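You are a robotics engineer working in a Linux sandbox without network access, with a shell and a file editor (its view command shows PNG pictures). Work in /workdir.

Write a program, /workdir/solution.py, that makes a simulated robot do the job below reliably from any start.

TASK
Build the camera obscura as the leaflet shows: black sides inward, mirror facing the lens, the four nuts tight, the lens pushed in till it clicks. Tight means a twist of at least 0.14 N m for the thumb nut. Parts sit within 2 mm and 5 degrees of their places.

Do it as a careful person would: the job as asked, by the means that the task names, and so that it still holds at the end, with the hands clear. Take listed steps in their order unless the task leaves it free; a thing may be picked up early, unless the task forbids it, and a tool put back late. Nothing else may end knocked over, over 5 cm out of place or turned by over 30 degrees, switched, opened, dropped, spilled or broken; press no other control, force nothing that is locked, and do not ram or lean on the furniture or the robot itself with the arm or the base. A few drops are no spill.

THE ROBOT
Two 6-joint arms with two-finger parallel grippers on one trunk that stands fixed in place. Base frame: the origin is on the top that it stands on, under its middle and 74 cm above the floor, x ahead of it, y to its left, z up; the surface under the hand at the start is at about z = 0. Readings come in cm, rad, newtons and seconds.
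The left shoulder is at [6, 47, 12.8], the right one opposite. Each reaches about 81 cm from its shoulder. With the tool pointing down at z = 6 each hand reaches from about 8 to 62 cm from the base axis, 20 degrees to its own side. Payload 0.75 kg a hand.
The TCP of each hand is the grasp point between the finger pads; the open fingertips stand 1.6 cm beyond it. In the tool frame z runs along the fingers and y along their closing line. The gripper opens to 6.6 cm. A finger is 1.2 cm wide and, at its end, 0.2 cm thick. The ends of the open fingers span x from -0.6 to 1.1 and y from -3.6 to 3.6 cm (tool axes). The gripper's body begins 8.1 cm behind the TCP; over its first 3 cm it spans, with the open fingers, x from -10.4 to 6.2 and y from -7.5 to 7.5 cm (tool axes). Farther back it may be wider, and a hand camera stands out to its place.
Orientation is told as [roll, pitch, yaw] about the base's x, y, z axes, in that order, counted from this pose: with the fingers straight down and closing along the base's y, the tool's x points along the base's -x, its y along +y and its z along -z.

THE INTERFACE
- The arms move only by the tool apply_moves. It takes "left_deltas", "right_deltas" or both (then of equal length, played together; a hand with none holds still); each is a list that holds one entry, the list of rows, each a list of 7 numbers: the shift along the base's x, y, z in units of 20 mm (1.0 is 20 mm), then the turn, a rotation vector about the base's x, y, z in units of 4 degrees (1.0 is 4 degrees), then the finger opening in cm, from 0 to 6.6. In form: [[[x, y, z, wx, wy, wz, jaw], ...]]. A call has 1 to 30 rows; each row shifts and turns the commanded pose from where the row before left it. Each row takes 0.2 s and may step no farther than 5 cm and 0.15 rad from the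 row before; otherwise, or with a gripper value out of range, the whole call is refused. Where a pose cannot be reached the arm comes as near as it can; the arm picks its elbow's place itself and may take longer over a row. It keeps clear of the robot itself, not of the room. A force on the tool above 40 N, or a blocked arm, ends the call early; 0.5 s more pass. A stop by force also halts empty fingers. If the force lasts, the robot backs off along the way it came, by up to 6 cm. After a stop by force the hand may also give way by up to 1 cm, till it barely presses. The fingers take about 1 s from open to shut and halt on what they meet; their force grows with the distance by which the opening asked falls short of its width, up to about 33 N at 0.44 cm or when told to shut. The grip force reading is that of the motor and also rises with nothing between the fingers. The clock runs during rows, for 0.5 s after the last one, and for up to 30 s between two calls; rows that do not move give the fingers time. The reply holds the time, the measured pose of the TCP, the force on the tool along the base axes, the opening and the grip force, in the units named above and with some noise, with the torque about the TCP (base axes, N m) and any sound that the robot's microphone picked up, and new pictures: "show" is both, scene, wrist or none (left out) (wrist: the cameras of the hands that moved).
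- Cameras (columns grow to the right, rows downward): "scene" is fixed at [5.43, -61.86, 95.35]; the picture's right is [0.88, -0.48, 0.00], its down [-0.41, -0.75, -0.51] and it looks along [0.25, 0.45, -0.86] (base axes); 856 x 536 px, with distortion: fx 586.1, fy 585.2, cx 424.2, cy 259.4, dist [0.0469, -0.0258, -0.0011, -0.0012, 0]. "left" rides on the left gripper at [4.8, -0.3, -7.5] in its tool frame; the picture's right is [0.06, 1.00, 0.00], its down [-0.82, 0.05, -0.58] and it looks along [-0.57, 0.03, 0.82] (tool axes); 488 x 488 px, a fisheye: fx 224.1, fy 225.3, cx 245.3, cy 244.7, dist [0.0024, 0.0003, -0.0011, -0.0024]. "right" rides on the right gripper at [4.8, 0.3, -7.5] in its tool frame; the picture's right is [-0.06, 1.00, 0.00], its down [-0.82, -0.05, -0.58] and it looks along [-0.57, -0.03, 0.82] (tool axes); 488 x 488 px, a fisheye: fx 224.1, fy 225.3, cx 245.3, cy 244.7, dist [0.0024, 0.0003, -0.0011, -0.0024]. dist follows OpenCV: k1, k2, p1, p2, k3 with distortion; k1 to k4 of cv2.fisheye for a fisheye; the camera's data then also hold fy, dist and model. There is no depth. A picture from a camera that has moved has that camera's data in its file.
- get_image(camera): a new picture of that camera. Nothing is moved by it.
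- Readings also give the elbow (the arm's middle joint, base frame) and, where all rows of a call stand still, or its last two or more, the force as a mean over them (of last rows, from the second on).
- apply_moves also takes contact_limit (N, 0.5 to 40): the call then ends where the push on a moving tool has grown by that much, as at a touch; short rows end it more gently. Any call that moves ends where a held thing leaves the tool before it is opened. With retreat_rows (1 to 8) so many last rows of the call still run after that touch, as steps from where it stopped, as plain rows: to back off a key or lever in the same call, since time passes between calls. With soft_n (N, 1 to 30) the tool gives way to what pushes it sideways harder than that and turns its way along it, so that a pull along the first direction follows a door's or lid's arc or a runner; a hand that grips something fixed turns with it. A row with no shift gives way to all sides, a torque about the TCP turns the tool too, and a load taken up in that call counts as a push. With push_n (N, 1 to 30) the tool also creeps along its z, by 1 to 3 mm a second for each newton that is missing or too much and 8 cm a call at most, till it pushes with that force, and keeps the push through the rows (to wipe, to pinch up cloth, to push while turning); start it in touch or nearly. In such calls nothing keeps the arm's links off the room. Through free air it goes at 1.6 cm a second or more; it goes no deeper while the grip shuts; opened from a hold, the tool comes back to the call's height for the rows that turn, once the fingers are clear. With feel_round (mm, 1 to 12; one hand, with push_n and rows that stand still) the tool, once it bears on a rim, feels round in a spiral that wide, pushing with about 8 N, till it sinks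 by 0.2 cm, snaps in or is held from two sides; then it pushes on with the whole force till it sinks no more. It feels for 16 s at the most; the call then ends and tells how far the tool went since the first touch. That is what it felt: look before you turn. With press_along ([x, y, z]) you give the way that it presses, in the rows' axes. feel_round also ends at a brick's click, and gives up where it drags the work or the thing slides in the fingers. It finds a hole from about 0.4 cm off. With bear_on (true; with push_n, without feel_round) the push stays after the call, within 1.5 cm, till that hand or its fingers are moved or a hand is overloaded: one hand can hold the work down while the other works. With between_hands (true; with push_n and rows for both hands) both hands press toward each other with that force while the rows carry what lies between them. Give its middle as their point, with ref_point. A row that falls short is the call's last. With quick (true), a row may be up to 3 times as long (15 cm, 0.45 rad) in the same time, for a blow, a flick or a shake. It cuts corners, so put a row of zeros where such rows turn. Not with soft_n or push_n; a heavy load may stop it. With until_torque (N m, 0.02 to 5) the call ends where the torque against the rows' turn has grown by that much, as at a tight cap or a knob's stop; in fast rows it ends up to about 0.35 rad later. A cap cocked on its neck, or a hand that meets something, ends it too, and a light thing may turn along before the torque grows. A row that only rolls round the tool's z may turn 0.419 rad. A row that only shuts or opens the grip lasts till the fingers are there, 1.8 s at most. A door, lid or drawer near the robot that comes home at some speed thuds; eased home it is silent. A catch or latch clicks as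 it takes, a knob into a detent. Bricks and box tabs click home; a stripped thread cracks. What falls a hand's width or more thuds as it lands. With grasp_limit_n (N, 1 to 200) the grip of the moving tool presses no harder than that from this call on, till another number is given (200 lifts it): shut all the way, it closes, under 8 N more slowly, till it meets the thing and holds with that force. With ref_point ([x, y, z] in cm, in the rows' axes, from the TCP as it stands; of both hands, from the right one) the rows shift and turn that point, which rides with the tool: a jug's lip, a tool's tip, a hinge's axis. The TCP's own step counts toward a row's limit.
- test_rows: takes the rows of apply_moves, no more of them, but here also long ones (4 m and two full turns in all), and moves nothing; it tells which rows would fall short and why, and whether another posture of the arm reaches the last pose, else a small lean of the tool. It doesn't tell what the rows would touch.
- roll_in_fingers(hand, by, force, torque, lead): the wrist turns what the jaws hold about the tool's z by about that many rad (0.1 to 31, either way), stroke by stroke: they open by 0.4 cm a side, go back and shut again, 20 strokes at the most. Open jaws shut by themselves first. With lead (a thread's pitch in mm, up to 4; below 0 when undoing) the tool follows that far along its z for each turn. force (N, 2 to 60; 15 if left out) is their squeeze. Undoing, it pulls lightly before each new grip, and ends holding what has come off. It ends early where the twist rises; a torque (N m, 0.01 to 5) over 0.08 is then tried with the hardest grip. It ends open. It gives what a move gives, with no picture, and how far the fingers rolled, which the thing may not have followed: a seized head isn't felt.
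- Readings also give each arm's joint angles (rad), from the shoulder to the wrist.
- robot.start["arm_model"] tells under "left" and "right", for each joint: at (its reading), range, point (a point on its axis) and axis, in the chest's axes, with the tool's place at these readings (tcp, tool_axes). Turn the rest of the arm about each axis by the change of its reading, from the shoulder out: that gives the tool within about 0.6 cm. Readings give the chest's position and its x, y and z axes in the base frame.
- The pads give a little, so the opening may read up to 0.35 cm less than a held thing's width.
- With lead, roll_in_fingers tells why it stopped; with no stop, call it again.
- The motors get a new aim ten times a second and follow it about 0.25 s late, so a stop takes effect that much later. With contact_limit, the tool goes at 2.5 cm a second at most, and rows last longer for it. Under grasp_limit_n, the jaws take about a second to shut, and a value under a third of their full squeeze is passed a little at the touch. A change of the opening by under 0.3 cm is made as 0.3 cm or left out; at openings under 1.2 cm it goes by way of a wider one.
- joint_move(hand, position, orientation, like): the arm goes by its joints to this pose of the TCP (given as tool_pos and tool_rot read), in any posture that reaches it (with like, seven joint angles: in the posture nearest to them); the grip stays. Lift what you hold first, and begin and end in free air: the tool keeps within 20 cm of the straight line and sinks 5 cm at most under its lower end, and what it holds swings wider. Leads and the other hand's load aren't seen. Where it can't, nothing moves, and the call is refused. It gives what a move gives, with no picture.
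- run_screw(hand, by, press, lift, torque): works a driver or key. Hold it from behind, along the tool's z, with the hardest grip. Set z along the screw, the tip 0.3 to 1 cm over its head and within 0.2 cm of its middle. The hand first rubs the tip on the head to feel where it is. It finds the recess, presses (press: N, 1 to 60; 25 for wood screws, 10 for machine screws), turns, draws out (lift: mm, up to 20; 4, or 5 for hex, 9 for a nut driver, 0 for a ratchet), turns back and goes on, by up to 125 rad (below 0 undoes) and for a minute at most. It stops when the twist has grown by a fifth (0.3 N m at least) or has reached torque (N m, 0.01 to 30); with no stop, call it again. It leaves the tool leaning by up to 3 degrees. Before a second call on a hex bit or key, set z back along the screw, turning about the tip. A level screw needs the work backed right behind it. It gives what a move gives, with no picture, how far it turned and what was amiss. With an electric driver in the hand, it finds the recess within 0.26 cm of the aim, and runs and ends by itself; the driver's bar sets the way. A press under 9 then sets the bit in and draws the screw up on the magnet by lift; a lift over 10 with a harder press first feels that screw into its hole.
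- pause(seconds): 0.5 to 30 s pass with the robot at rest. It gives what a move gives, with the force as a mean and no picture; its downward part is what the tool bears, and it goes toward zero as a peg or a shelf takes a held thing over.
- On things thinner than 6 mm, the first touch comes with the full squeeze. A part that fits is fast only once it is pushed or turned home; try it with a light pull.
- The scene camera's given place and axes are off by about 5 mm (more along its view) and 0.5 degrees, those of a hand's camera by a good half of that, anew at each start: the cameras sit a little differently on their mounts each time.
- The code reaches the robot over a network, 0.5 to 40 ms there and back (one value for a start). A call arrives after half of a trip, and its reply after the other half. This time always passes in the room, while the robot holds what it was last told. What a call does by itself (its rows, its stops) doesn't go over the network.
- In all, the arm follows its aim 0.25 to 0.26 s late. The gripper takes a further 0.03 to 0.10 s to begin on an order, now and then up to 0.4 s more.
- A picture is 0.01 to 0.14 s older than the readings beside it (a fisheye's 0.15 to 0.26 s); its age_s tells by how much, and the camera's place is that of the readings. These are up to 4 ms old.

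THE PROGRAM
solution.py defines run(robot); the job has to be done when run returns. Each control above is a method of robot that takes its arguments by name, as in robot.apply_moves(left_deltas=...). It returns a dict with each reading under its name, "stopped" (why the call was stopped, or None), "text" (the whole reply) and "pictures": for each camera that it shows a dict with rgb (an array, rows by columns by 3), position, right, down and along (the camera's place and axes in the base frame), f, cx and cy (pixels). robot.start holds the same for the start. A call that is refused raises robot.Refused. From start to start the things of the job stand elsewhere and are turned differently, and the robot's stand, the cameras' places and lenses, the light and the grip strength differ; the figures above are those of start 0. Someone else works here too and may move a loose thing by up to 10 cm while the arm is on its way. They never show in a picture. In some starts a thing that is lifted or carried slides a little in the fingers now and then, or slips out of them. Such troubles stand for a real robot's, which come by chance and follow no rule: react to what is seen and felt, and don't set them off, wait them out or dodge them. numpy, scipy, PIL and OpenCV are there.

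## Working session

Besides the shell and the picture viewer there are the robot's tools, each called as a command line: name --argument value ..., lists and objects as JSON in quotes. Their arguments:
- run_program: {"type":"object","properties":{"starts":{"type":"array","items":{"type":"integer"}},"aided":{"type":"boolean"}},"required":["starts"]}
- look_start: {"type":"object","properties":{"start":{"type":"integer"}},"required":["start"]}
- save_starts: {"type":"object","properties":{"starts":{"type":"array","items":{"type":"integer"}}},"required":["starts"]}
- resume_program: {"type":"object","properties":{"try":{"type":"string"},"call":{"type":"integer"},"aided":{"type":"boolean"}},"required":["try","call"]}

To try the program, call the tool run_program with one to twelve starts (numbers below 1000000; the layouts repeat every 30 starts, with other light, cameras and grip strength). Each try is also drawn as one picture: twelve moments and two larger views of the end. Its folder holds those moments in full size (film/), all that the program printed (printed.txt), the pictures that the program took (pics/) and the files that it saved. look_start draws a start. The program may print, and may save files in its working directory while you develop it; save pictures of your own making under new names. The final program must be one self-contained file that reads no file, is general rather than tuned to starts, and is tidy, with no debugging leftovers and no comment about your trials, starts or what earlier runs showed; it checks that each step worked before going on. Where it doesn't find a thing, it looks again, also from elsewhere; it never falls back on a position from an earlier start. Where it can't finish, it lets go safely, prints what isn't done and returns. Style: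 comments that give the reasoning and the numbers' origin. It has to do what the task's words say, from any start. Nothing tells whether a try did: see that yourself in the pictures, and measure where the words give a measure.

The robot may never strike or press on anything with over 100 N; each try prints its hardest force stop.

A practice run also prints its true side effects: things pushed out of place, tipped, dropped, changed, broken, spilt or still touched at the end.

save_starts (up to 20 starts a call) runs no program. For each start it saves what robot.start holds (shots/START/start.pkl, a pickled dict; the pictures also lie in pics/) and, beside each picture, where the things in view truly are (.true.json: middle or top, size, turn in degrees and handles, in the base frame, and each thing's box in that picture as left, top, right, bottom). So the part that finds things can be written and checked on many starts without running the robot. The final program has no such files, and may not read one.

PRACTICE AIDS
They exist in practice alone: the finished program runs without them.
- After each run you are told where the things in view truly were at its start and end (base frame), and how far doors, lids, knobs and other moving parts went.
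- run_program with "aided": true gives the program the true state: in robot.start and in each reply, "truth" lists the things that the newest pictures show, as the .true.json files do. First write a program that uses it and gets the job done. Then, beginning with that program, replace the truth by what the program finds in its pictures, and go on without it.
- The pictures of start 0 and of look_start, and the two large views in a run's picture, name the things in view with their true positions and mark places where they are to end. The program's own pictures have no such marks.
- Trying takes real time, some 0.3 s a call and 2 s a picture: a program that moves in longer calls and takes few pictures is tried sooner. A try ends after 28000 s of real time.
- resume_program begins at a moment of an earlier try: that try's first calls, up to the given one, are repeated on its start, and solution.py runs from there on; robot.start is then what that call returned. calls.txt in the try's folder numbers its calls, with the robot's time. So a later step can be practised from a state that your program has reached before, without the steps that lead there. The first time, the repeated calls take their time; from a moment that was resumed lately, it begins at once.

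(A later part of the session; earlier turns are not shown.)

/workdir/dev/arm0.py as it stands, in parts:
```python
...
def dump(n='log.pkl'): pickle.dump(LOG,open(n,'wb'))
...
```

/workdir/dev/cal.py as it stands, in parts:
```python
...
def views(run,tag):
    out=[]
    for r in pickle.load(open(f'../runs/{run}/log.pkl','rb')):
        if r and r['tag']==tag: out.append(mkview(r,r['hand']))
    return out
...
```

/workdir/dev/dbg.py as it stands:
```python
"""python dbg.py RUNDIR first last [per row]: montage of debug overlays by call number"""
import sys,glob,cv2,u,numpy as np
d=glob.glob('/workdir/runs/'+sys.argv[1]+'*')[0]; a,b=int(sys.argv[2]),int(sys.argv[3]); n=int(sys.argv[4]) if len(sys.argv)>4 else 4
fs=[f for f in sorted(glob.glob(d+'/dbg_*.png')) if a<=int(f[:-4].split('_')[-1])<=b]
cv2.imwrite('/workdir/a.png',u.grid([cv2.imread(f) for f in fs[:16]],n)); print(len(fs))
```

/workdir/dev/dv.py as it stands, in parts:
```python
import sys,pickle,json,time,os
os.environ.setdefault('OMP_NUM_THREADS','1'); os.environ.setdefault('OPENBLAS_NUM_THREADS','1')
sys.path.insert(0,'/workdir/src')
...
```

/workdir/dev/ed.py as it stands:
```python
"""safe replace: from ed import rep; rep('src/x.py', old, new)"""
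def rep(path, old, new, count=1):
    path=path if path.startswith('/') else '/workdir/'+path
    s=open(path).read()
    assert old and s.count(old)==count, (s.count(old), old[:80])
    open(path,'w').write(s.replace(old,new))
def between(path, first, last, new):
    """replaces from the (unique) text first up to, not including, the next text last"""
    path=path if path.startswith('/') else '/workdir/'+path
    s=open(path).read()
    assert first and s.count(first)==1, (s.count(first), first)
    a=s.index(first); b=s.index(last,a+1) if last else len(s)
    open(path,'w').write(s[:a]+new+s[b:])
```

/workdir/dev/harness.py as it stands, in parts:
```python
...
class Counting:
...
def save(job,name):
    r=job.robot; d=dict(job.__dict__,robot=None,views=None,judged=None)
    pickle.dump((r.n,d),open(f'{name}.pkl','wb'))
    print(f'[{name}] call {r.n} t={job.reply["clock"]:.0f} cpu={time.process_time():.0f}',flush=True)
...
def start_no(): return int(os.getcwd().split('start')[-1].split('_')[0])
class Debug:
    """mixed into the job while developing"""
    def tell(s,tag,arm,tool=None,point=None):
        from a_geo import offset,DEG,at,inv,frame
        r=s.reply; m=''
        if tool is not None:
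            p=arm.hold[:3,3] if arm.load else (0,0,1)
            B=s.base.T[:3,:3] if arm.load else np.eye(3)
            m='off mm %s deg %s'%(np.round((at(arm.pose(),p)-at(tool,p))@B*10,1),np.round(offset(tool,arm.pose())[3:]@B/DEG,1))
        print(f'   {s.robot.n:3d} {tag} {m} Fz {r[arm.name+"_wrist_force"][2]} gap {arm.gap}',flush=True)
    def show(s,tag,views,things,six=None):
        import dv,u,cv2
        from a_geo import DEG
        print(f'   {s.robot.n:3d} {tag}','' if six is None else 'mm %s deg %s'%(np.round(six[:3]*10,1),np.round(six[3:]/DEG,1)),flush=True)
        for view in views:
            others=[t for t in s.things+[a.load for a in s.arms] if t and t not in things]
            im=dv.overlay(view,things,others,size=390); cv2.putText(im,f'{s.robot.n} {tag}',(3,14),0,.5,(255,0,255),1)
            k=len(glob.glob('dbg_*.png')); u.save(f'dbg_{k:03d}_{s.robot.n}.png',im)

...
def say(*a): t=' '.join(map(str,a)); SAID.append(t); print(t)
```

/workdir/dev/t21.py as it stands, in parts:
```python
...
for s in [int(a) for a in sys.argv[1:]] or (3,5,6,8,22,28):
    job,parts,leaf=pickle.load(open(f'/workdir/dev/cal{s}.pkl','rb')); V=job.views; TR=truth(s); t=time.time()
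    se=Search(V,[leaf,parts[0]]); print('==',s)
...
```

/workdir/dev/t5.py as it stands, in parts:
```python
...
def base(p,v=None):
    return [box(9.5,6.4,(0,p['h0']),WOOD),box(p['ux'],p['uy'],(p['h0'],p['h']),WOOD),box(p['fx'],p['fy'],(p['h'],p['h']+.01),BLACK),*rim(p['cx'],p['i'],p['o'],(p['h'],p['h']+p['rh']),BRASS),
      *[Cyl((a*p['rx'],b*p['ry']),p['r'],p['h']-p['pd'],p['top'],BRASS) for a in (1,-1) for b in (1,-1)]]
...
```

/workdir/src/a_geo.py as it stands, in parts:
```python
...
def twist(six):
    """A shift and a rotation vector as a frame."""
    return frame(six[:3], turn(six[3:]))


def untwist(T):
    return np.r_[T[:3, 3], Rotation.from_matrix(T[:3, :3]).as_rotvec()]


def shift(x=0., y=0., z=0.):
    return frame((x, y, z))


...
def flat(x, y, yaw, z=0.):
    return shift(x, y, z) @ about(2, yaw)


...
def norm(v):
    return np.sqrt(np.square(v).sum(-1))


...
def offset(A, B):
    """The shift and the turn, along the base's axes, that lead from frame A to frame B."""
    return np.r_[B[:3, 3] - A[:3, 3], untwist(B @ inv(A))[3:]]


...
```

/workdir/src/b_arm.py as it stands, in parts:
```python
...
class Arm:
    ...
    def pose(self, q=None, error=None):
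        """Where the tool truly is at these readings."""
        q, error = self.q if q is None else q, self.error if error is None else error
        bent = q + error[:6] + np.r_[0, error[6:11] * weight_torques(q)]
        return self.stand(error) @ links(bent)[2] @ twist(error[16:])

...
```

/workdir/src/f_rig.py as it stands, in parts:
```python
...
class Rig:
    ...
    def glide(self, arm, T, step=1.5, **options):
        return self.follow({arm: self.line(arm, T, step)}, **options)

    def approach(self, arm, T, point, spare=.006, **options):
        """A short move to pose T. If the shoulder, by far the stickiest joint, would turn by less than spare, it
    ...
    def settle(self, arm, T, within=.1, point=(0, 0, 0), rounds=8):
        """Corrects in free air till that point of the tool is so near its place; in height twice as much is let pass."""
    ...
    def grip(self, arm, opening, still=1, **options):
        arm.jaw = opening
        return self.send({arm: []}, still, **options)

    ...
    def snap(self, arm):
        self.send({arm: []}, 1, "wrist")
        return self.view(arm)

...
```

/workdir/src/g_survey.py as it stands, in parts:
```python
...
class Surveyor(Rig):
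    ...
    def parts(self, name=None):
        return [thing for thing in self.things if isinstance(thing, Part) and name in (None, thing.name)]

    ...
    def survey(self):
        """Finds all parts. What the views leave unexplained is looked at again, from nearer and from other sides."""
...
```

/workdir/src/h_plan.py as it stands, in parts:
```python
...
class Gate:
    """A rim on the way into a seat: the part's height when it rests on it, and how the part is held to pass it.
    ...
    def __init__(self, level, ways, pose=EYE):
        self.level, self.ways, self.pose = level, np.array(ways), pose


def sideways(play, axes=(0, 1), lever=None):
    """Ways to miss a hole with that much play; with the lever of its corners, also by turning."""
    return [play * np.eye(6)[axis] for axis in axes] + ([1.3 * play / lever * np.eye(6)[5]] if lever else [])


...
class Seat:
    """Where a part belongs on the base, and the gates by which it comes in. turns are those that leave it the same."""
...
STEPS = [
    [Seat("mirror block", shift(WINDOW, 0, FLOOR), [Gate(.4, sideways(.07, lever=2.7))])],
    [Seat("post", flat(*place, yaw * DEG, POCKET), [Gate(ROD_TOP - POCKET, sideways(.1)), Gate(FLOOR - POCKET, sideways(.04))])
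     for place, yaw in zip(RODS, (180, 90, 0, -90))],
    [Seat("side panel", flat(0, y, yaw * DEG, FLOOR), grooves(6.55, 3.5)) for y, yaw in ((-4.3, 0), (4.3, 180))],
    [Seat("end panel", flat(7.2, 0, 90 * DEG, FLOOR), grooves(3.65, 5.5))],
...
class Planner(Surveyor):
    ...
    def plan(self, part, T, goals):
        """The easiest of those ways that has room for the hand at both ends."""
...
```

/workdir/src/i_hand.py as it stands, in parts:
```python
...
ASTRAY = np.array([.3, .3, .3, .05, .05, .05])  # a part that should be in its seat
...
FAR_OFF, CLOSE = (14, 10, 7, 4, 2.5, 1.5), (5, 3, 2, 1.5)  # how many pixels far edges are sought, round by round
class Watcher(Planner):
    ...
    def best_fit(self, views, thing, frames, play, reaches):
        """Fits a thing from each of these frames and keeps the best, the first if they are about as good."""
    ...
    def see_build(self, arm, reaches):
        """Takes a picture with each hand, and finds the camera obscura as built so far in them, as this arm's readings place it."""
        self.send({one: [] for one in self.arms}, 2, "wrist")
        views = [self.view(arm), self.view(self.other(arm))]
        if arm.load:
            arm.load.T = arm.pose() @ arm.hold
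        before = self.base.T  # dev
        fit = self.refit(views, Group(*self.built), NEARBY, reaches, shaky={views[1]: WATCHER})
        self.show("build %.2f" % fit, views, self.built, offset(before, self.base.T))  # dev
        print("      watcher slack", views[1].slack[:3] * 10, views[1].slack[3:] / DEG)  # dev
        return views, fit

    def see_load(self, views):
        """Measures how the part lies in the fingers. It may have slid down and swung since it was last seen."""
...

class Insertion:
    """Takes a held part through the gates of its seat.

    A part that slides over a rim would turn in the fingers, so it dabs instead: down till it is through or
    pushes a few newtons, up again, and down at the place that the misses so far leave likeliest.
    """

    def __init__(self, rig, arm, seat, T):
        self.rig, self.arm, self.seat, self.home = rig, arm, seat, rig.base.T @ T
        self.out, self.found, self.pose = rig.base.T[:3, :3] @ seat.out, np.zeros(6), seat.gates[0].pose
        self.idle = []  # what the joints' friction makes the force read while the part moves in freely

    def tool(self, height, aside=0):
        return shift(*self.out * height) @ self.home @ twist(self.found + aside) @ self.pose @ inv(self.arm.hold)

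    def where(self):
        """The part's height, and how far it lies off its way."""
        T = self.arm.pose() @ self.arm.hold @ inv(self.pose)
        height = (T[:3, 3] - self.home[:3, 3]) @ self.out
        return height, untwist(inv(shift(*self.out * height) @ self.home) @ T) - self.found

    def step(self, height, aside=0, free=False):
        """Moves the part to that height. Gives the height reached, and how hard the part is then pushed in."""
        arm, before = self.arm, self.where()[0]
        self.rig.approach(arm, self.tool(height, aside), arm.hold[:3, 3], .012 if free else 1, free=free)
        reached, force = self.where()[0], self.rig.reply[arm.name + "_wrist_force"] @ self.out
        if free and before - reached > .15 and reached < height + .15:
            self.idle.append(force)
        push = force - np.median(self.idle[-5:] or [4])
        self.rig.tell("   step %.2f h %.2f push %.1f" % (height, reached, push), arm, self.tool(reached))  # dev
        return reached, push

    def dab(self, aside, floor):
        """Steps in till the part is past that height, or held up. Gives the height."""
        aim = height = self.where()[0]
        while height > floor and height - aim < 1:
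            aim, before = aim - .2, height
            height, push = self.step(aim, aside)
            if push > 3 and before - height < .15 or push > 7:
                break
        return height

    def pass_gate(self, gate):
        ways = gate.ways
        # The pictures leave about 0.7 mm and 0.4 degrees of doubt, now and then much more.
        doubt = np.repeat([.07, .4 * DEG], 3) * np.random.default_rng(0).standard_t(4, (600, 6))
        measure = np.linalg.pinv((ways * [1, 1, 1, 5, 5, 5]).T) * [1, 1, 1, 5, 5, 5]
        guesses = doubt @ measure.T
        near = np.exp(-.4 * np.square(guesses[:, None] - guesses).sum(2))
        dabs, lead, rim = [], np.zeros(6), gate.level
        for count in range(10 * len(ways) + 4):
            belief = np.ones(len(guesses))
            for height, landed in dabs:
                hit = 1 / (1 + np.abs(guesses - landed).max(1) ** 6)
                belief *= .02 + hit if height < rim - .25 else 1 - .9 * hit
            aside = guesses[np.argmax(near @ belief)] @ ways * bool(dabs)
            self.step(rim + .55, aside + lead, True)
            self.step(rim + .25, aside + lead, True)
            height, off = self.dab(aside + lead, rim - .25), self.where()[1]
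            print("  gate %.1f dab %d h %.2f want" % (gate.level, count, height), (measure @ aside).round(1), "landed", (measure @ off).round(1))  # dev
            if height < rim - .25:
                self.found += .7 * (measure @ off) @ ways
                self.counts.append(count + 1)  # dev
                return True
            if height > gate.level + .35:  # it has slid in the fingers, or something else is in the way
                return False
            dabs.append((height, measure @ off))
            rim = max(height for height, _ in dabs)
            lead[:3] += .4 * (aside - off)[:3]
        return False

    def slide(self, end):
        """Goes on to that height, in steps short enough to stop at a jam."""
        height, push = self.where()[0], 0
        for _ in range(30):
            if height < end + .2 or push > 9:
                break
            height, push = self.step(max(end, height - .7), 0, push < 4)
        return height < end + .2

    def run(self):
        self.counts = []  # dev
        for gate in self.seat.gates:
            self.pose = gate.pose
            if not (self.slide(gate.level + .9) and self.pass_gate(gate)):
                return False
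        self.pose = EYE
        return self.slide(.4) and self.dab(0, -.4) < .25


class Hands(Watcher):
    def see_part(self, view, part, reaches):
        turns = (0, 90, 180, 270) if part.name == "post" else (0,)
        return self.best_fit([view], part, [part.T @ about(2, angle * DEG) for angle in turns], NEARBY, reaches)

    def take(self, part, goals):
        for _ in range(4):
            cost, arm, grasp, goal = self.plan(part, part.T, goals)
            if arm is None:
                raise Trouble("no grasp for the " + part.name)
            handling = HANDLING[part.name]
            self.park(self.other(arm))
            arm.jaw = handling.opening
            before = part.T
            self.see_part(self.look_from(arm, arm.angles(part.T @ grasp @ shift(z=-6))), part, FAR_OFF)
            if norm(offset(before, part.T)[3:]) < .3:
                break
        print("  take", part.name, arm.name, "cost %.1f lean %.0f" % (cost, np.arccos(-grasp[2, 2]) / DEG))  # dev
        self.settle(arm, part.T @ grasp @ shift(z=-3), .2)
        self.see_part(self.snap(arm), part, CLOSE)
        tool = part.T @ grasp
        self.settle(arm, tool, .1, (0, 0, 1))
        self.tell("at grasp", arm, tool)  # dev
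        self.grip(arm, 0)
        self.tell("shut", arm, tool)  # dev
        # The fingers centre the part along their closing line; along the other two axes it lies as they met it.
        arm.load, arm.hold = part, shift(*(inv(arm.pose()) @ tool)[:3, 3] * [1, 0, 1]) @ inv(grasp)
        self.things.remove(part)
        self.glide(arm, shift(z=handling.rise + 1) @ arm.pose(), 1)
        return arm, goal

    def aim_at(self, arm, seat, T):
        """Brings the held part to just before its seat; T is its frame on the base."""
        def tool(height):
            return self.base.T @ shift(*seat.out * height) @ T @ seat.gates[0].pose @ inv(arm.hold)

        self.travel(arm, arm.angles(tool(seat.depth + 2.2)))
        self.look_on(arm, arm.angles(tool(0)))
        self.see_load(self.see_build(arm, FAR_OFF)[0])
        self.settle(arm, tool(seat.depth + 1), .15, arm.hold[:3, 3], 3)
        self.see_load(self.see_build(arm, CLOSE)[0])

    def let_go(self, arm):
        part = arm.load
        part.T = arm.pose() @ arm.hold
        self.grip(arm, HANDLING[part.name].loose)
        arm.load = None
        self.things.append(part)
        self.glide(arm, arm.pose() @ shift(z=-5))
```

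View /workdir/a.png

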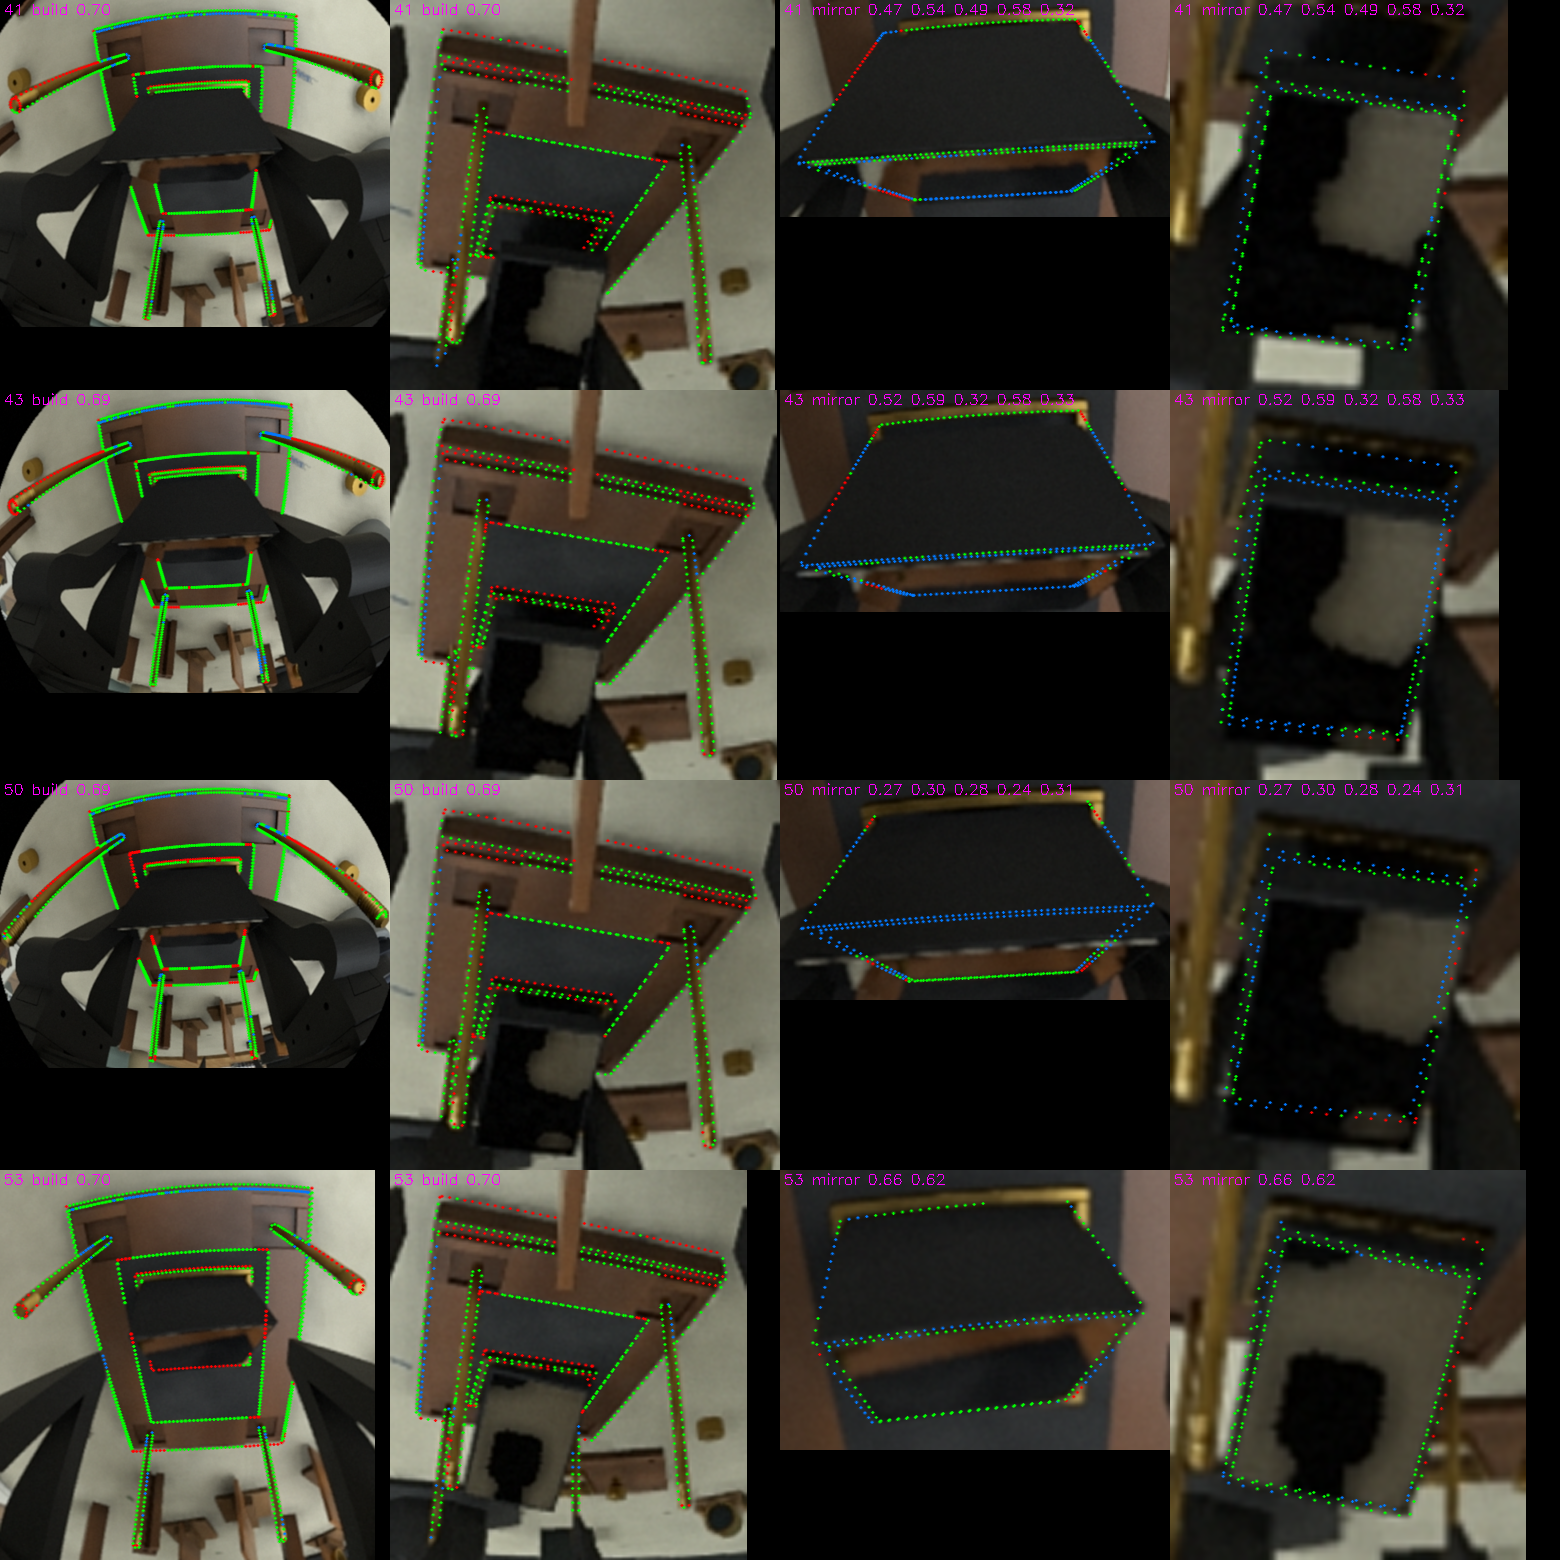

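```bash
cd /workdir; python - <<'E'
import sys; sys.path.insert(0,'dev')
from ed import *
rep('src/h_plan.py','''    [Seat("post", flat(*place, yaw * DEG, POCKET), [Gate(ROD_TOP - POCKET, sideways(.1)), Gate(FLOOR - POCKET, sideways(.04))])
''','''    [Seat("post", flat(*place, yaw * DEG, POCKET), [Gate(ROD_TOP - POCKET, sideways(.12)), Gate(8.9, sideways(.08)), Gate(FLOOR - POCKET, sideways(.04))])
''')
between('src/i_hand.py','class Insertion:','class Hands(','''class Insertion:
    """Takes a held part through the gates of its seat.

    A part that slides over a rim would turn in the fingers, so it dabs instead: down till it is through or
    pushes a few newtons, up again, and down at the place that the misses so far leave likeliest.
    """

    def __init__(self, rig, arm, seat, T):
        self.rig, self.arm, self.seat, self.home = rig, arm, seat, rig.base.T @ T
        self.out, self.pose = rig.base.T[:3, :3] @ seat.out, seat.gates[0].pose
        self.idle = []  # what the joints' friction makes the force read while the part moves in freely
        # Guesses at where the seat truly is. The pictures leave about 0.7 mm and 0.4 degrees of doubt, now and then much more.
        self.guesses = np.repeat([.07, .4 * DEG], 3) * np.random.default_rng(0).standard_t(4, (800, 6))
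        self.dabs = []

    def tool(self, height, aside):
        return shift(*self.out * height) @ self.home @ twist(aside) @ self.pose @ inv(self.arm.hold)

    def where(self):
        """The part's height, and how far it lies off its way."""
        T = self.arm.pose() @ self.arm.hold @ inv(self.pose)
        height = (T[:3, 3] - self.home[:3, 3]) @ self.out
        return height, untwist(inv(shift(*self.out * height) @ self.home) @ T)

    def likeliest(self, gate):
        """The shift and turn that has the best chance at this gate. What other gates told counts less."""
        belief = np.ones(len(self.guesses))
        for other, landed, passed in self.dabs:
            hit = 1 / (1 + np.abs((self.guesses - landed) @ other.measure.T).max(1) ** 6)
            belief *= (.03 + hit if passed else 1 - .9 * hit) ** (1 if other is gate else .5)
        places = self.guesses @ gate.measure.T
        chance = np.exp(-.5 * np.square(places[:, None] - places).sum(2)) @ belief
        near = belief * np.exp(-.5 * np.square(places - places[chance.argmax()]).sum(1))
        return near @ self.guesses / near.sum() * bool(self.dabs)

    def step(self, height, aside, free=False):
        """Moves the part to that height. Gives the height reached, and how hard the part is then pushed in."""
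        arm, before = self.arm, self.where()[0]
        self.rig.approach(arm, self.tool(height, aside), arm.hold[:3, 3], .012 if free else 1, free=free)
        reached, force = self.where()[0], self.rig.reply[arm.name + "_wrist_force"] @ self.out
        if free and before - reached > .15 and reached < height + .15:
            self.idle.append(force)
        push = force - np.median(sorted(self.idle[-6:])[-4:] or [3])
        self.rig.tell("   step %.2f h %.2f push %.1f" % (height, reached, push), arm, self.tool(reached, aside))  # dev
        return reached, push

    def slide(self, end, aside):
        """Goes in to about that height, in steps short enough to stop at a jam. False at a jam."""
        height, push = self.where()[0], 0
        for _ in range(30):
            if height < end + .15 or push > 9:
                break
            height, push = self.step(max(end, height - (.7 if height > end + 1.1 else .4)), aside, push < 4)
        return height < end + .15

    def dab(self, floor, aside):
        """Steps in till the part is past that height, or held up. Gives the height."""
        aim = height = self.where()[0]
        while height > floor and height - aim < 1:
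            aim, before = aim - .2, height
            height, push = self.step(aim, aside)
            if push > 3 and before - height < .15 or push > 7:
                break
        return height

    def run(self):
        """True once the part is home."""
        gates, rims, lead = self.seat.gates, {}, np.zeros(6)
        number, lift = 0, None
        while number < len(gates) and len(self.dabs) < 30:
            gate = gates[number]
            self.pose, aside, rim = gate.pose, self.likeliest(gate), rims.get(gate, gate.level)
            if lift:
                self.step(lift, aside + lead, True)
            if not self.slide(rim + .25, aside + lead):
                return False
            height, landed = self.dab(rim - .25, aside + lead), self.where()[1]
            print("  gate %.1f dab h %.2f want" % (gate.level, height), (gate.measure @ aside).round(1), "landed", (gate.measure @ landed).round(1))  # dev
            if height < rim - .25:
                self.dabs.append((gate, landed, True))
                number, lift = number + 1, None
                continue
            number = np.argmin([abs(height - gate.level) for gate in gates])
            if height > gates[number].level + .35:  # it has slid in the fingers, or something else is in the way
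                return False
            self.dabs.append((gates[number], landed, False))
            rims[gates[number]], lift = max(height, rims.get(gates[number], 0)), height + .5
            lead[:3] += .4 * (aside - landed)[:3]
        self.pose, aside = EYE, self.likeliest(gates[-1])
        return number == len(gates) and self.slide(.4, aside) and self.dab(-.4, aside) < .25


''')
rep('src/h_plan.py','''        self.level, self.ways, self.pose = level, np.array(ways), pose
''','''        weight = np.repeat([1, 5], 3)  # a radian counts as 5 cm
        self.level, self.pose, self.measure = level, pose, np.linalg.pinv((np.array(ways) * weight).T) * weight
''')
between('src/i_hand.py','''        self.see_load(self.see_build(arm, FAR_OFF)[0])''','    def let_go','''        self.see_build(arm, FAR_OFF)
        self.settle(arm, tool(seat.depth + 1), .15, arm.hold[:3, 3], 3)
        self.see_build(arm, CLOSE)

''')
rep('src/i_hand.py','''        print("      watcher slack", views[1].slack[:3] * 10, views[1].slack[3:] / DEG)  # dev
''','''        self.record("build", views)  # dev
''')
rep('src/i_hand.py','''        self.grip(arm, 0)
        self.tell("shut", arm, tool)  # dev
''','''        self.grip(arm, 0)
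        self.tell("shut", arm, tool)  # dev
''')
rep('src/i_hand.py','''        self.glide(arm, shift(z=handling.rise + 1) @ arm.pose(), 1)
''','''        self.record("shut", [self.snap(arm)])  # dev
        self.glide(arm, shift(z=handling.rise + 1) @ arm.pose(), 1)
        self.record("lifted", [self.snap(arm)])  # dev
''')
rep('dev/harness.py','''class Debug:
    """mixed into the job while developing"""
''','''import copyreg,e_find
def _kind(name): return e_find.KINDS[name]
copyreg.pickle(e_find.Kind,lambda k:(_kind,(k.name,)))
def _shape(name):
    import c_shapes; return getattr(c_shapes,name)
_NAMES={id(v):k for k,v in vars(e_find).items() if isinstance(v,e_find.Shape)}
copyreg.pickle(e_find.Shape,lambda s:(_shape,(_NAMES[id(s)],)) if id(s) in _NAMES else (e_find.Shape,tuple(s.solids)))
class Debug:
    """mixed into the job while developing"""
    def record(s,tag,views,**more):
        d=dict(s.__dict__,robot=None,views=None,judged=None,reply=dict(s.reply,pictures=None))
        pickle.dump((d,views,more),open(f'rec_{s.robot.n:04d}_{tag}.pkl','wb'))
''')
E
cat > solution.py <<'E'
import os; os.environ['OPENBLAS_NUM_THREADS']='1'
import sys; sys.path.insert(0,'/workdir/dev')
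from harness import *
from i_hand import *
class J(Hands,Debug): pass
@quiet
def run(robot):
    job=J(Counting(robot)); job.survey(); job.built=[job.base]; save(job,'survey')
    for n,step in enumerate(STEPS[:6]):
        seats=list(step)
        while seats:
            goals=job.goals(seats)
            part=min([p for p in job.parts(seats[0].name) if p not in job.built],key=lambda p:job.plan(p,p.T,goals)[0])
            arm,goal=job.take(part,goals); seat=goal.seat
            T=min(seat.frames,key=lambda F:norm(offset(job.base.T@F,goal.T)[3:]))
            job.aim_at(arm,seat,T)
            ins=Insertion(job,arm,seat,T); ok=ins.run()
            h=ins.where()[0]; job.see_build(arm,CLOSE)
            say(part.name[:4],arm.name[0],ok,''.join(str(seat.gates.index(g)) if not p else '+' for g,_,p in ins.dabs),'h %.2f'%h,(ins.where()[1][:3]*10).round(1),job.robot.n)
            if not ok: return
            job.let_go(arm); part.T=job.base.T@T; v,_=job.see_build(arm,CLOSE); job.best_fit(v,part,[job.base.T@T,shift(z=.4)@job.base.T@T],ASTRAY,CLOSE)
            part.T=job.base.T@T; job.built.append(part); seats.remove(seat)
        save(job,'step%d'%n)
E
cd src; python -c "import i_hand" && cd ../dev && python -c "import harness" && echo ok
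```

```text
ok
```

run_program --starts '[6,24]'

```text
start 6: the program ran to its end; ended at 96 s after 23 calls; force stops 0; side effects: none; picture: runs/032_start6/film.png
truly, at the start (base frame, cm): camera base middle [21.1, 21.5, 5.5], turned 61.0 degrees; mirror block middle [25.4, -22.6, 3.1], turned -98.0 degrees; grooved post middle [37.7, 28.0, 4.0], turned -172.0 degrees; grooved post middle [43.0, 64.2, 4.0], turned -109.0 degrees; grooved post middle [39.7, 22.1, 4.0], turned -142.0 degrees; grooved post middle [30.7, 46.4, 4.0], turned 35.0 degrees; side panel middle [24.2, 42.5, 4.6], turned -98.0 degrees; side panel middle [35.5, 38.1, 4.6], turned -88.0 degrees; end panel middle [41.0, 51.7, 4.6], turned -68.0 degrees; lens board middle [27.5, 54.3, 4.6], turned -82.0 degrees; top plate middle [23.5, -5.3, 1.4], turned 91.0 degrees; frosted screen middle [41.3, -25.4, 0.7], turned -27.0 degrees; viewing hood middle [51.1, -11.7, 2.8], turned 92.0 degrees; thumb nut middle [50.3, 37.4, 0.6], turned 34.0 degrees; thumb nut middle [41.9, 12.0, 0.6], turned -132.0 degrees; thumb nut middle [50.0, 20.3, 0.6], turned 33.0 degrees
truly, at the end (base frame, cm): camera base middle [21.1, 21.5, 5.5], turned 61.0 degrees; mirror block middle [25.4, -22.6, 3.1], turned -98.0 degrees; grooved post middle [37.7, 28.0, 4.0], turned -172.0 degrees; grooved post middle [43.0, 64.2, 4.0], turned -109.0 degrees; grooved post middle [39.7, 22.1, 4.0], turned -142.0 degrees; grooved post middle [30.7, 46.4, 4.0], turned 35.0 degrees; side panel middle [24.2, 42.5, 4.6], turned -98.0 degrees; side panel middle [35.5, 38.1, 4.6], turned -88.0 degrees; end panel middle [41.0, 51.7, 4.6], turned -68.0 degrees; lens board middle [27.5, 54.3, 4.6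], turned -82.0 degrees; top plate middle [23.5, -5.3, 1.4], turned 91.0 degrees; frosted screen middle [41.3, -25.4, 0.7], turned -27.0 degrees; viewing hood middle [51.1, -11.7, 2.8], turned 92.0 degrees; thumb nut middle [50.3, 37.4, 0.6], turned 34.0 degrees; thumb nut middle [41.9, 12.0, 0.6], turned -132.0 degrees; thumb nut middle [50.0, 20.3, 0.6], turned 33.0 degrees
Traceback (most recent call last):
  File "/workdir/dev/harness.py", line 61, in run
    try: f(robot)
         ~^^^^^^^
  File "solution.py", line 14, in run
    arm,goal=job.take(part,goals); seat=goal.seat
             ~~~~~~~~^^^^^^^^^^^^
  File "/workdir/src/i_hand.py", line 194, in take
    raise Trouble("no grasp for the " + part.name)
f_rig.Trouble: no grasp for the mirror block

start 24: the program ran to its end; ended at 551 s after 405 calls; force stops 0; side effects: obscura post2 is still touched; picture: runs/032_start24/film.png
truly, at the start (base frame, cm): camera base middle [17.8, -8.7, 5.5], turned -102.0 degrees; mirror block middle [27.6, -45.2, 3.1], turned -94.0 degrees; grooved post middle [26.8, 5.2, 4.0], turned 148.0 degrees; grooved post middle [36.1, -16.0, 4.0], turned 80.0 degrees; grooved post middle [13.9, 19.2, 4.0], turned -11.0 degrees; grooved post middle [35.9, 9.7, 4.0], turned -45.0 degrees; side panel middle [7.9, 9.7, 4.6], turned -60.0 degrees; side panel middle [18.5, 13.3, 4.6], turned -90.0 degrees; end panel middle [26.6, 17.8, 4.6], turned -88.0 degrees; lens board middle [6.7, 29.8, 4.6], turned -56.0 degrees; top plate middle [21.8, -31.9, 1.4], turned -165.0 degrees; frosted screen middle [-4.3, -29.0, 0.7], turned -68.0 degrees; viewing hood middle [22.8, -59.9, 2.8], turned -81.0 degrees; thumb nut middle [37.3, -22.9, 0.6], turned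 71.0 degrees; thumb nut middle [-1.7, -21.6, 0.6], turned 85.0 degrees; thumb nut middle [30.9, -19.6, 0.6], turned -100.0 degrees
truly, at the end (base frame, cm): camera base middle [17.9, -8.4, 5.5], turned -101.0 degrees; mirror block middle [17.5, -10.3, 4.9], turned -101.0 degrees; grooved post middle [15.2, -0.5, 5.4], turned -102.0 degrees; grooved post middle [20.7, -16.3, 5.4], turned 78.0 degrees; grooved post middle [12.2, -14.6, 5.8], turned -11.0 degrees; grooved post middle [23.5, -2.2, 5.4], turned 168.0 degrees; side panel middle [7.9, 9.7, 4.6], turned -60.0 degrees; side panel middle [18.5, 13.3, 4.6], turned -90.0 degrees; end panel middle [26.6, 17.8, 4.6], turned -88.0 degrees; lens board middle [6.7, 29.8, 4.6], turned -56.0 degrees; top plate middle [21.8, -31.9, 1.4], turned -165.0 degrees; frosted screen middle [-4.3, -29.0, 0.7], turned -68.0 degrees; viewing hood middle [22.8, -59.9, 2.8], turned -81.0 degrees; thumb nut middle [3.1, -9.7, 0.6], turned 68.0 degrees; thumb nut middle [37.3, -22.9, 0.6], turned 71.0 degrees; thumb nut middle [-1.7, -21.6, 0.6], turned 85.0 degrees
mirr r True 000+ h -0.00 [ 0.2 -0.5  0. ] 65
post r True ++2+ h -0.01 [ 1.4 -0.   0. ] 113
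post l True +111++ h -0.02 [ 1.1 -0.2  0. ] 178
post l True 0+++ h 0.08 [-1.4  1.4  0. ] 238
post l False +1+222222222222222222222222222 h 0.25 [1.  0.7 0. ] 405
```

```bash
cd /workdir; grep -v "   step" runs/032_start24/log.txt | cut -c1-130 | head -120; awk '$1>=262 && $1<=300' runs/032_start24/log.txt | cut -c1-120
```

```text
survey 0 33 agree 0.80 missing ['lens b']
survey 0 33 agree 0.80 missing ['lens b']
survey 1 37 agree 0.80 missing []
[survey] call 30 t=159 cpu=60
    32 mirror 0.78 mm [-0.5  0.9  0.2] deg [-0.   0.  -0.4]
  take mirror block right cost 0.0 lean 0
    34 mirror 0.88 mm [-0.3 -0.  -0.1] deg [-0.   0.  -0.1]
    37 at grasp off mm [-0.   0.3 -1. ] deg [-0.1  0.   0.1] Fz -2.7 gap 6.61
    38 shut off mm [ 1.   1.3 -0.2] deg [ 0.1 -0.1  0. ] Fz 0.0 gap 5.28
    44 build 0.70 mm [-0.4 -0.1  0.3] deg [0.  0.  0.1]
    46 build 0.70 mm [-0.   0.1  0.1] deg [ 0. -0. -0.]
  gate 0.4 dab h 0.46 want [0. 0. 0.] landed [ 0.9  0.3 -0. ]
  gate 0.4 dab h 0.48 want [-0.6 -0.1  0. ] landed [ 0.1  0.8 -0. ]
  gate 0.4 dab h 0.45 want [-0.5 -0.6  0. ] landed [-0.1 -2.7  0.1]
  gate 0.4 dab h 0.10 want [-0.5 -0.5  0. ] landed [ 0.6 -0.1  0.1]
    65 build 0.69 mm [-0.2  0.1 -0.1] deg [ 0. -0.  0.]
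mirr r True 000+ h -0.00 [ 0.2 -0.5  0. ] 65
    68 build 0.73 mm [ 0.7 -0.1  0.4] deg [-0. -0. -0.]
    68 mirror 0.66 0.57 mm [ 0.2 -0.9 -0.4] deg [-1.2 -0.3 -0.1]
[step0] call 68 t=213 cpu=63
    70 post 0.71 0.60 0.54 0.61 mm [-0.5 -0.1 -0.3] deg [-0.  -0.   0.2]
  take post right cost 0.0 lean 0
    73 post 0.72 0.62 0.54 0.65 mm [-0.4  0.3 -0.1] deg [-0.   0.   0.1]
    74 at grasp off mm [-0.4 -0.3  0.8] deg [ 0.1 -0.1  0.2] Fz 1.9 gap 3.99
    75 shut off mm [-0.3 -0.4 -0.6] deg [ 0.2  0.  -0.1] Fz 5.9 gap 2.13
    81 build 0.68 mm [ 0.6 -0.1 -0.3] deg [-0. -0.  0.]
    85 build 0.68 mm [-0.4  0.4 -0.3] deg [-0. -0. -0.]
  gate 9.6 dab h 9.35 want [0. 0.] landed [ 0.4 -0. ]
  gate 8.9 dab h 8.55 want [ 0.1 -0. ] landed [-0.3  0.3]
  gate 0.4 dab h 0.37 want [-0.1  0. ] landed [ 1.7 -0.5]
  gate 0.4 dab h -0.00 want [-0.4  0.1] landed [2.5 0.1]
   113 build 0.66 mm [-0.   0.5 -0.4] deg [-0.   0.  -0.3]
post r True ++2+ h -0.01 [ 1.4 -0.   0. ] 113
   116 build 0.67 mm [0.2 0.1 0.1] deg [-0.  -0.   0.1]
   116 post 0.55 0.54 mm [ 0.4 -1.4  0.4] deg [-0.8  0.1 -0.8]
   118 post 0.72 0.86 0.76 0.61 mm [-0.1  0.3 -0. ] deg [-0.4  0.1 90.8]
   119 post 0.79 0.72 0.62 0.73 mm [-0.1  0.2  0.3] deg [-0.   0.  -0.2]
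  take post left cost 0.0 lean 0
   122 post 0.79 0.70 0.61 0.70 mm [0.2 0.1 0.4] deg [-0.   0.  -0.3]
   125 at grasp off mm [ 0.8 -0.1  0.1] deg [ 0.2  0.  -0.2] Fz -2.2 gap 3.99
   126 shut off mm [ 0.8 -0.   0.4] deg [ 0.2  0.  -0.1] Fz 0.2 gap 2.13
   132 build 0.78 mm [-0.1  0.4  0.3] deg [-0.   0.   0.1]
   135 build 0.78 mm [ 0.2 -0.2  0.1] deg [ 0. -0.  0.]
  gate 9.6 dab h 8.82 want [0. 0.] landed [ 0.2 -0.2]
  gate 8.9 dab h 8.81 want [ 0.  -0.1] landed [0.7 0.1]
  gate 8.9 dab h 8.79 want [-0.5 -0.1] landed [-1.  -0.1]
  gate 8.9 dab h 8.83 want [ 0.2 -0.4] landed [-0.3 -0.2]
  gate 8.9 dab h 8.41 want [ 0.6 -1.1] landed [-0.7 -1.8]
  gate 0.4 dab h -0.02 want [-0.3 -2.5] landed [ 1.8 -1. ]
   178 build 0.73 mm [-0.6 -0.3  0.5] deg [ 0. -0. -0.]
post l True +111++ h -0.02 [ 1.1 -0.2  0. ] 178
   181 build 0.76 mm [-0.   0.1 -0.6] deg [-0.   0.   0.1]
   181 post 0.75 0.75 mm [0.2 0.3 0.2] deg [ 0.1 -0.1  0.1]
   183 post 0.70 0.58 0.67 0.79 mm [-1.   1.7  0.1] deg [  0.1   0.  -90.3]
   184 post 0.86 0.81 0.67 0.74 mm [ 0.7 -0.3  0.3] deg [-0.  -0.   0.2]
  take post left cost 0.2 lean 15
   186 post 0.83 0.75 0.64 0.71 mm [-0.1 -0.2  0.3] deg [-0.   0.  -0.2]
   192 at grasp off mm [-0.4 -0.2 -0.4] deg [-0.4 -0.2 -0. ] Fz 1.1 gap 4.03
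   193 shut off mm [-0.5 -0.1 -0.5] deg [-0.4 -0.2 -0. ] Fz 1.0 gap 2.1
   200 build 0.66 mm [-0.1 -0.7 -0.4] deg [-0.  -0.  -0.1]
   204 build 0.66 mm [-0.  -0.1  0.1] deg [-0. -0. -0.]
  gate 9.6 dab h 9.68 want [0. 0.] landed [-0.7  0.2]
  gate 9.6 dab h 9.34 want [ 0.4 -0.1] landed [-0.2  0.1]
  gate 8.9 dab h 8.42 want [ 0.3 -0.1] landed [ 0.1 -0.7]
  gate 0.4 dab h 0.08 want [ 0.6 -0.5] landed [-0.7 -1.5]
   238 build 0.62 mm [0.1 0.  0.5] deg [-0.   0.   0.5]
post l True 0+++ h 0.08 [-1.4  1.4  0. ] 238
   241 build 0.65 mm [0.2 0.  0.1] deg [-0.   0.   0.2]
   241 post 0.76 0.76 mm [-0.1  0.7  0.3] deg [ 0.3  0.4 -1. ]
   243 post 0.84 0.80 0.73 0.82 mm [ 1.  -1.9  0.4] deg [ 0.   0.  -0.3]
  take post left cost 2.2 lean 30
   246 post 0.85 0.80 0.75 0.80 mm [-0.7  0.1  0.7] deg [ 0.  -0.  -0.2]
   247 at grasp off mm [0.2 0.2 1.6] deg [-0.  -0.2 -0.3] Fz 2.7 gap 4.03
   248 shut off mm [0.  0.2 1.1] deg [-0.  -0.2 -0.3] Fz 6.9 gap 2.1
   255 build 0.63 mm [-0.2  1.1  0.4] deg [ 0.  0. -0.]
   259 build 0.65 mm [ 0.1 -0.1  0.1] deg [ 0.  0. -0.]
  gate 9.6 dab h 9.25 want [0. 0.] landed [-0.5 -0.3]
  gate 8.9 dab h 8.80 want [-0.2 -0.1] landed [-1.  -0.4]
  gate 8.9 dab h 8.35 want [0.2 0. ] landed [0.3 0.2]
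  gate 0.4 dab h 0.35 want [0.3 0. ] landed [-4.8  4.6]
  gate 0.4 dab h 0.35 want [0.3 0. ] landed [ 0.3 -1.7]
  gate 0.4 dab h 0.34 want [0.2 0.4] landed [-0.1 -1.1]
  gate 0.4 dab h 0.34 want [0.2 0.8] landed [ 2.  -0.8]
  gate 0.4 dab h 0.34 want [-0.   0.9] landed [ 3.4 -0.9]
  gate 0.4 dab h 0.32 want [-0.1  0.9] landed [ 3.6 -0.1]
  gate 0.4 dab h 0.34 want [-0.1  0.9] landed [ 4. -0.]
  gate 0.4 dab h 0.33 want [-0.1  0.9] landed [-0.1  4.2]
  gate 0.4 dab h 0.33 want [-0.1  0.9] landed [-1.1  0.8]
  gate 0.4 dab h 0.32 want [0.7 0.9] landed [ 0.1 -0.8]
  gate 0.4 dab h 0.31 want [0.7 1.1] landed [-0.6  0. ]
  gate 0.4 dab h 0.29 want [0.9 1.2] landed [-1.1  2.5]
  gate 0.4 dab h 0.29 want [1.1 1.1] landed [-0.9  2. ]
  gate 0.4 dab h 0.30 want [1.1 1.1] landed [ 0.5 -1.2]
  gate 0.4 dab h 0.31 want [1.1 1.2] landed [ 1.1 -0.4]
  gate 0.4 dab h 0.32 want [1.2 1.4] landed [0.8 1.1]
  gate 0.4 dab h 0.30 want [1.8 1.6] landed [-1.3  1.9]
  gate 0.4 dab h 0.30 want [1.8 1.6] landed [2.8 0.2]
  gate 0.4 dab h 0.28 want [1.6 1.8] landed [1.9 7.9]
  gate 0.4 dab h 0.29 want [1.6 1.8] landed [4.8 3.2]
  gate 0.4 dab h 0.25 want [1.6 1.8] landed [2.9 5.7]
  gate 0.4 dab h 0.27 want [1.6 1.8] landed [6.5 1.7]
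  gate 0.4 dab h 0.25 want [1.6 1.8] landed [6.9 0.4]
  gate 0.4 dab h 0.26 want [1.6 1.8] landed [3.8 1. ]
  gate 0.4 dab h 0.25 want [1.5 1.8] landed [4.1 1.8]
  gate 0.4 dab h 0.25 want [1.5 1.8] landed [3.4 0. ]
  gate 0.4 dab h 0.25 want [1.5 1.8] landed [2.3 2.1]
   405 build 0.53 mm [1.2 1.6 0.5] deg [-0.  -0.   0.6]
post l False +1+222222222222222222222222222 h 0.25 [1.  0.7 0. ] 405
   262    step 9.47 h 9.58 push 2.6 off mm [0.2 0.4 0. ] deg [-0.1 -0.1  0.1] Fz 4.4 gap 2.1
   263    step 9.27 h 9.56 push 1.4 off mm [ 0.5 -0.1  0. ] deg [-0.1 -0.3  0.1] Fz 3.2 gap 2.1
   264    step 9.07 h 9.25 push 2.0 off mm [ 0.3 -0.7  0. ] deg [-0.  -0.2 -0. ] Fz 3.8 gap 2.1
   265    step 9.05 h 9.25 push -0.1 off mm [ 0.3 -0.5  0. ] deg [-0.  -0.1 -0.1] Fz 1.7 gap 2.1
   266    step 8.85 h 9.02 push 1.5 off mm [ 0.4 -0.6  0. ] deg [-0.  -0.1 -0.1] Fz 3.3 gap 2.1
   267    step 8.65 h 8.79 push 2.4 off mm [ 0.2 -0.6  0. ] deg [ 0.1 -0.2 -0.3] Fz 4.2 gap 2.1
   268    step 8.45 h 8.80 push 3.3 off mm [ 0.3 -0.6  0. ] deg [ 0.1 -0.5 -0.1] Fz 5.1 gap 2.1
   269    step 9.30 h 9.32 push -5.3 off mm [ 0.2 -0.7  0. ] deg [ 0.  -0.6  0.3] Fz -3.5 gap 2.1
   270    step 9.05 h 9.41 push -5.4 off mm [ 0.1 -0.5  0. ] deg [ 0.2 -0.6 -0.2] Fz -3.6 gap 2.1
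   271    step 9.05 h 9.49 push -5.0 off mm [-0.1 -0.5  0. ] deg [ 0.2 -0.3 -0.2] Fz -3.2 gap 2.1
   272    step 9.09 h 9.11 push 0.0 off mm [ 0.1 -0.5  0. ] deg [ 0.2 -0.4  0.2] Fz 2.9 gap 2.1
   273    step 8.91 h 9.10 push -0.7 off mm [-0.  -0.7  0. ] deg [ 0.1 -0.4  0.1] Fz 2.2 gap 2.1
   274    step 8.71 h 8.89 push -0.5 off mm [-0.2 -0.5  0. ] deg [ 0.1 -0.4  0.2] Fz 2.4 gap 2.1
   275    step 8.51 h 8.67 push 0.2 off mm [ 0.  -0.3  0. ] deg [ 0.1 -0.4  0.2] Fz 3.1 gap 2.1
   276    step 8.31 h 8.35 push -0.7 off mm [ 0.  -0.2  0. ] deg [ 0.1 -0.4  0.3] Fz 2.2 gap 2.1
   277    step 7.65 h 7.63 push -0.1 off mm [ 0.  -0.8  0. ] deg [ 0.  -0.4  0.1] Fz 2.8 gap 2.1
   278    step 6.93 h 7.02 push -0.0 off mm [ 0.1 -1.1  0. ] deg [ 0.  -0.5 -0.2] Fz 2.9 gap 2.1
   279    step 6.32 h 6.46 push -1.0 off mm [ 0.5 -0.7  0. ] deg [ 0.2 -0.5  0.1] Fz 1.9 gap 2.1
   280    step 5.76 h 5.97 push 0.1 off mm [ 0.5 -0.6  0. ] deg [ 0.2 -0.6  0.1] Fz 3.0 gap 2.1
   281    step 5.27 h 5.37 push -2.6 off mm [ 0.2 -0.3  0. ] deg [ 0.2 -0.3  0.1] Fz 0.2 gap 2.1
   282    step 4.67 h 4.28 push 0.8 off mm [ 0.9 -0.7  0. ] deg [ 0.1 -0.5  0.3] Fz 3.7 gap 2.1
   283    step 3.58 h 3.60 push 2.4 off mm [ 1.2 -1.   0. ] deg [ 0.1 -0.9  0. ] Fz 5.7 gap 2.1
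   284    step 2.90 h 3.57 push -0.4 off mm [ 0.9 -0.6  0. ] deg [ 0.3 -0.8 -0.4] Fz 2.9 gap 2.1
   285    step 2.87 h 2.72 push -2.4 off mm [-0.2 -1.2  0. ] deg [-0.1  0.1 -0.1] Fz 0.9 gap 2.1
   286    step 2.02 h 1.90 push 0.3 off mm [-1.  -1.2  0. ] deg [-0.1  0.   0.2] Fz 4.3 gap 2.1
   287    step 1.20 h 1.04 push -0.7 off mm [-2.3 -2.5  0. ] deg [ 0.1 -0.  -0.1] Fz 3.3 gap 2.1
   288    step 0.65 h 0.54 push -2.2 off mm [-3.  -2.3  0. ] deg [-0.1  0.5 -0. ] Fz 1.8 gap 2.1
   289    step 0.34 h 0.36 push 2.5 off mm [-2.  -2.3  0. ] deg [-0.   0.1 -0.1] Fz 6.5 gap 2.1
   290    step 0.14 h 0.35 push 5.2 off mm [-1.7 -2.3  0. ] deg [ 0.   0.  -0.1] Fz 9.2 gap 2.1
   291    step 0.85 h 1.06 push -6.5 off mm [-1.7 -2.1  0.1] deg [ 0.1  0.2 -0.2] Fz -2.5 gap 2.1
   292    step 0.66 h 0.59 push -0.5 off mm [-1.1 -1.6  0.1] deg [ 0.2 -0.3  0.1] Fz 3.3 gap 2.1
   293    step 0.39 h 0.37 push 2.3 off mm [-0.5 -1.1  0.1] deg [ 0.2 -0.5  0.3] Fz 6.1 gap 2.1
   294    step 0.19 h 0.35 push 5.6 off mm [ 0.1 -1.1  0.1] deg [ 0.3 -0.9  0.4] Fz 9.4 gap 2.1
   295    step 0.85 h 0.83 push -7.3 off mm [-0.1 -0.8 -0. ] deg [ 0.3 -0.6 -0. ] Fz -3.5 gap 2.1
   296    step 0.60 h 0.34 push 0.3 off mm [-0.5 -1.4 -0. ] deg [-0.  -0.  -0.1] Fz 3.9 gap 2.1
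   297    step 0.14 h 0.34 push 4.5 off mm [ 0.3 -1.2 -0. ] deg [-0.  -0.3 -0.2] Fz 8.1 gap 2.1
   298    step 0.84 h 1.13 push -7.2 off mm [ 0.2 -0.4 -0.1] deg [-0.1  0.1 -0. ] Fz -3.6 gap 2.1
   299    step 0.73 h 0.65 push -0.1 off mm [ 0.3  0.  -0.1] deg [-0.  -0.1  0. ] Fz 3.8 gap 2.1
   300    step 0.45 h 0.34 push 1.1 off mm [ 0.4 -0.4 -0.1] deg [-0.1 -0.3  0. ] Fz 5.0 gap 2.1
```

```bash
cd /workdir/dev; python dbg.py 032_start24 255 405 3; ls ../runs/032_start24/pics | tail -5; ls ../runs/032_start24/film
```

```text
6
291_right.png
441_left.json
441_left.png
441_right.json
441_right.png
00_0s.png
01_20s.png
02_59s.png
03_77s.png
04_107s.png
05_178s.png
06_218s.png
07_272s.png
08_323s.png
09_386s.png
10_482s.png
11_551s.png
```

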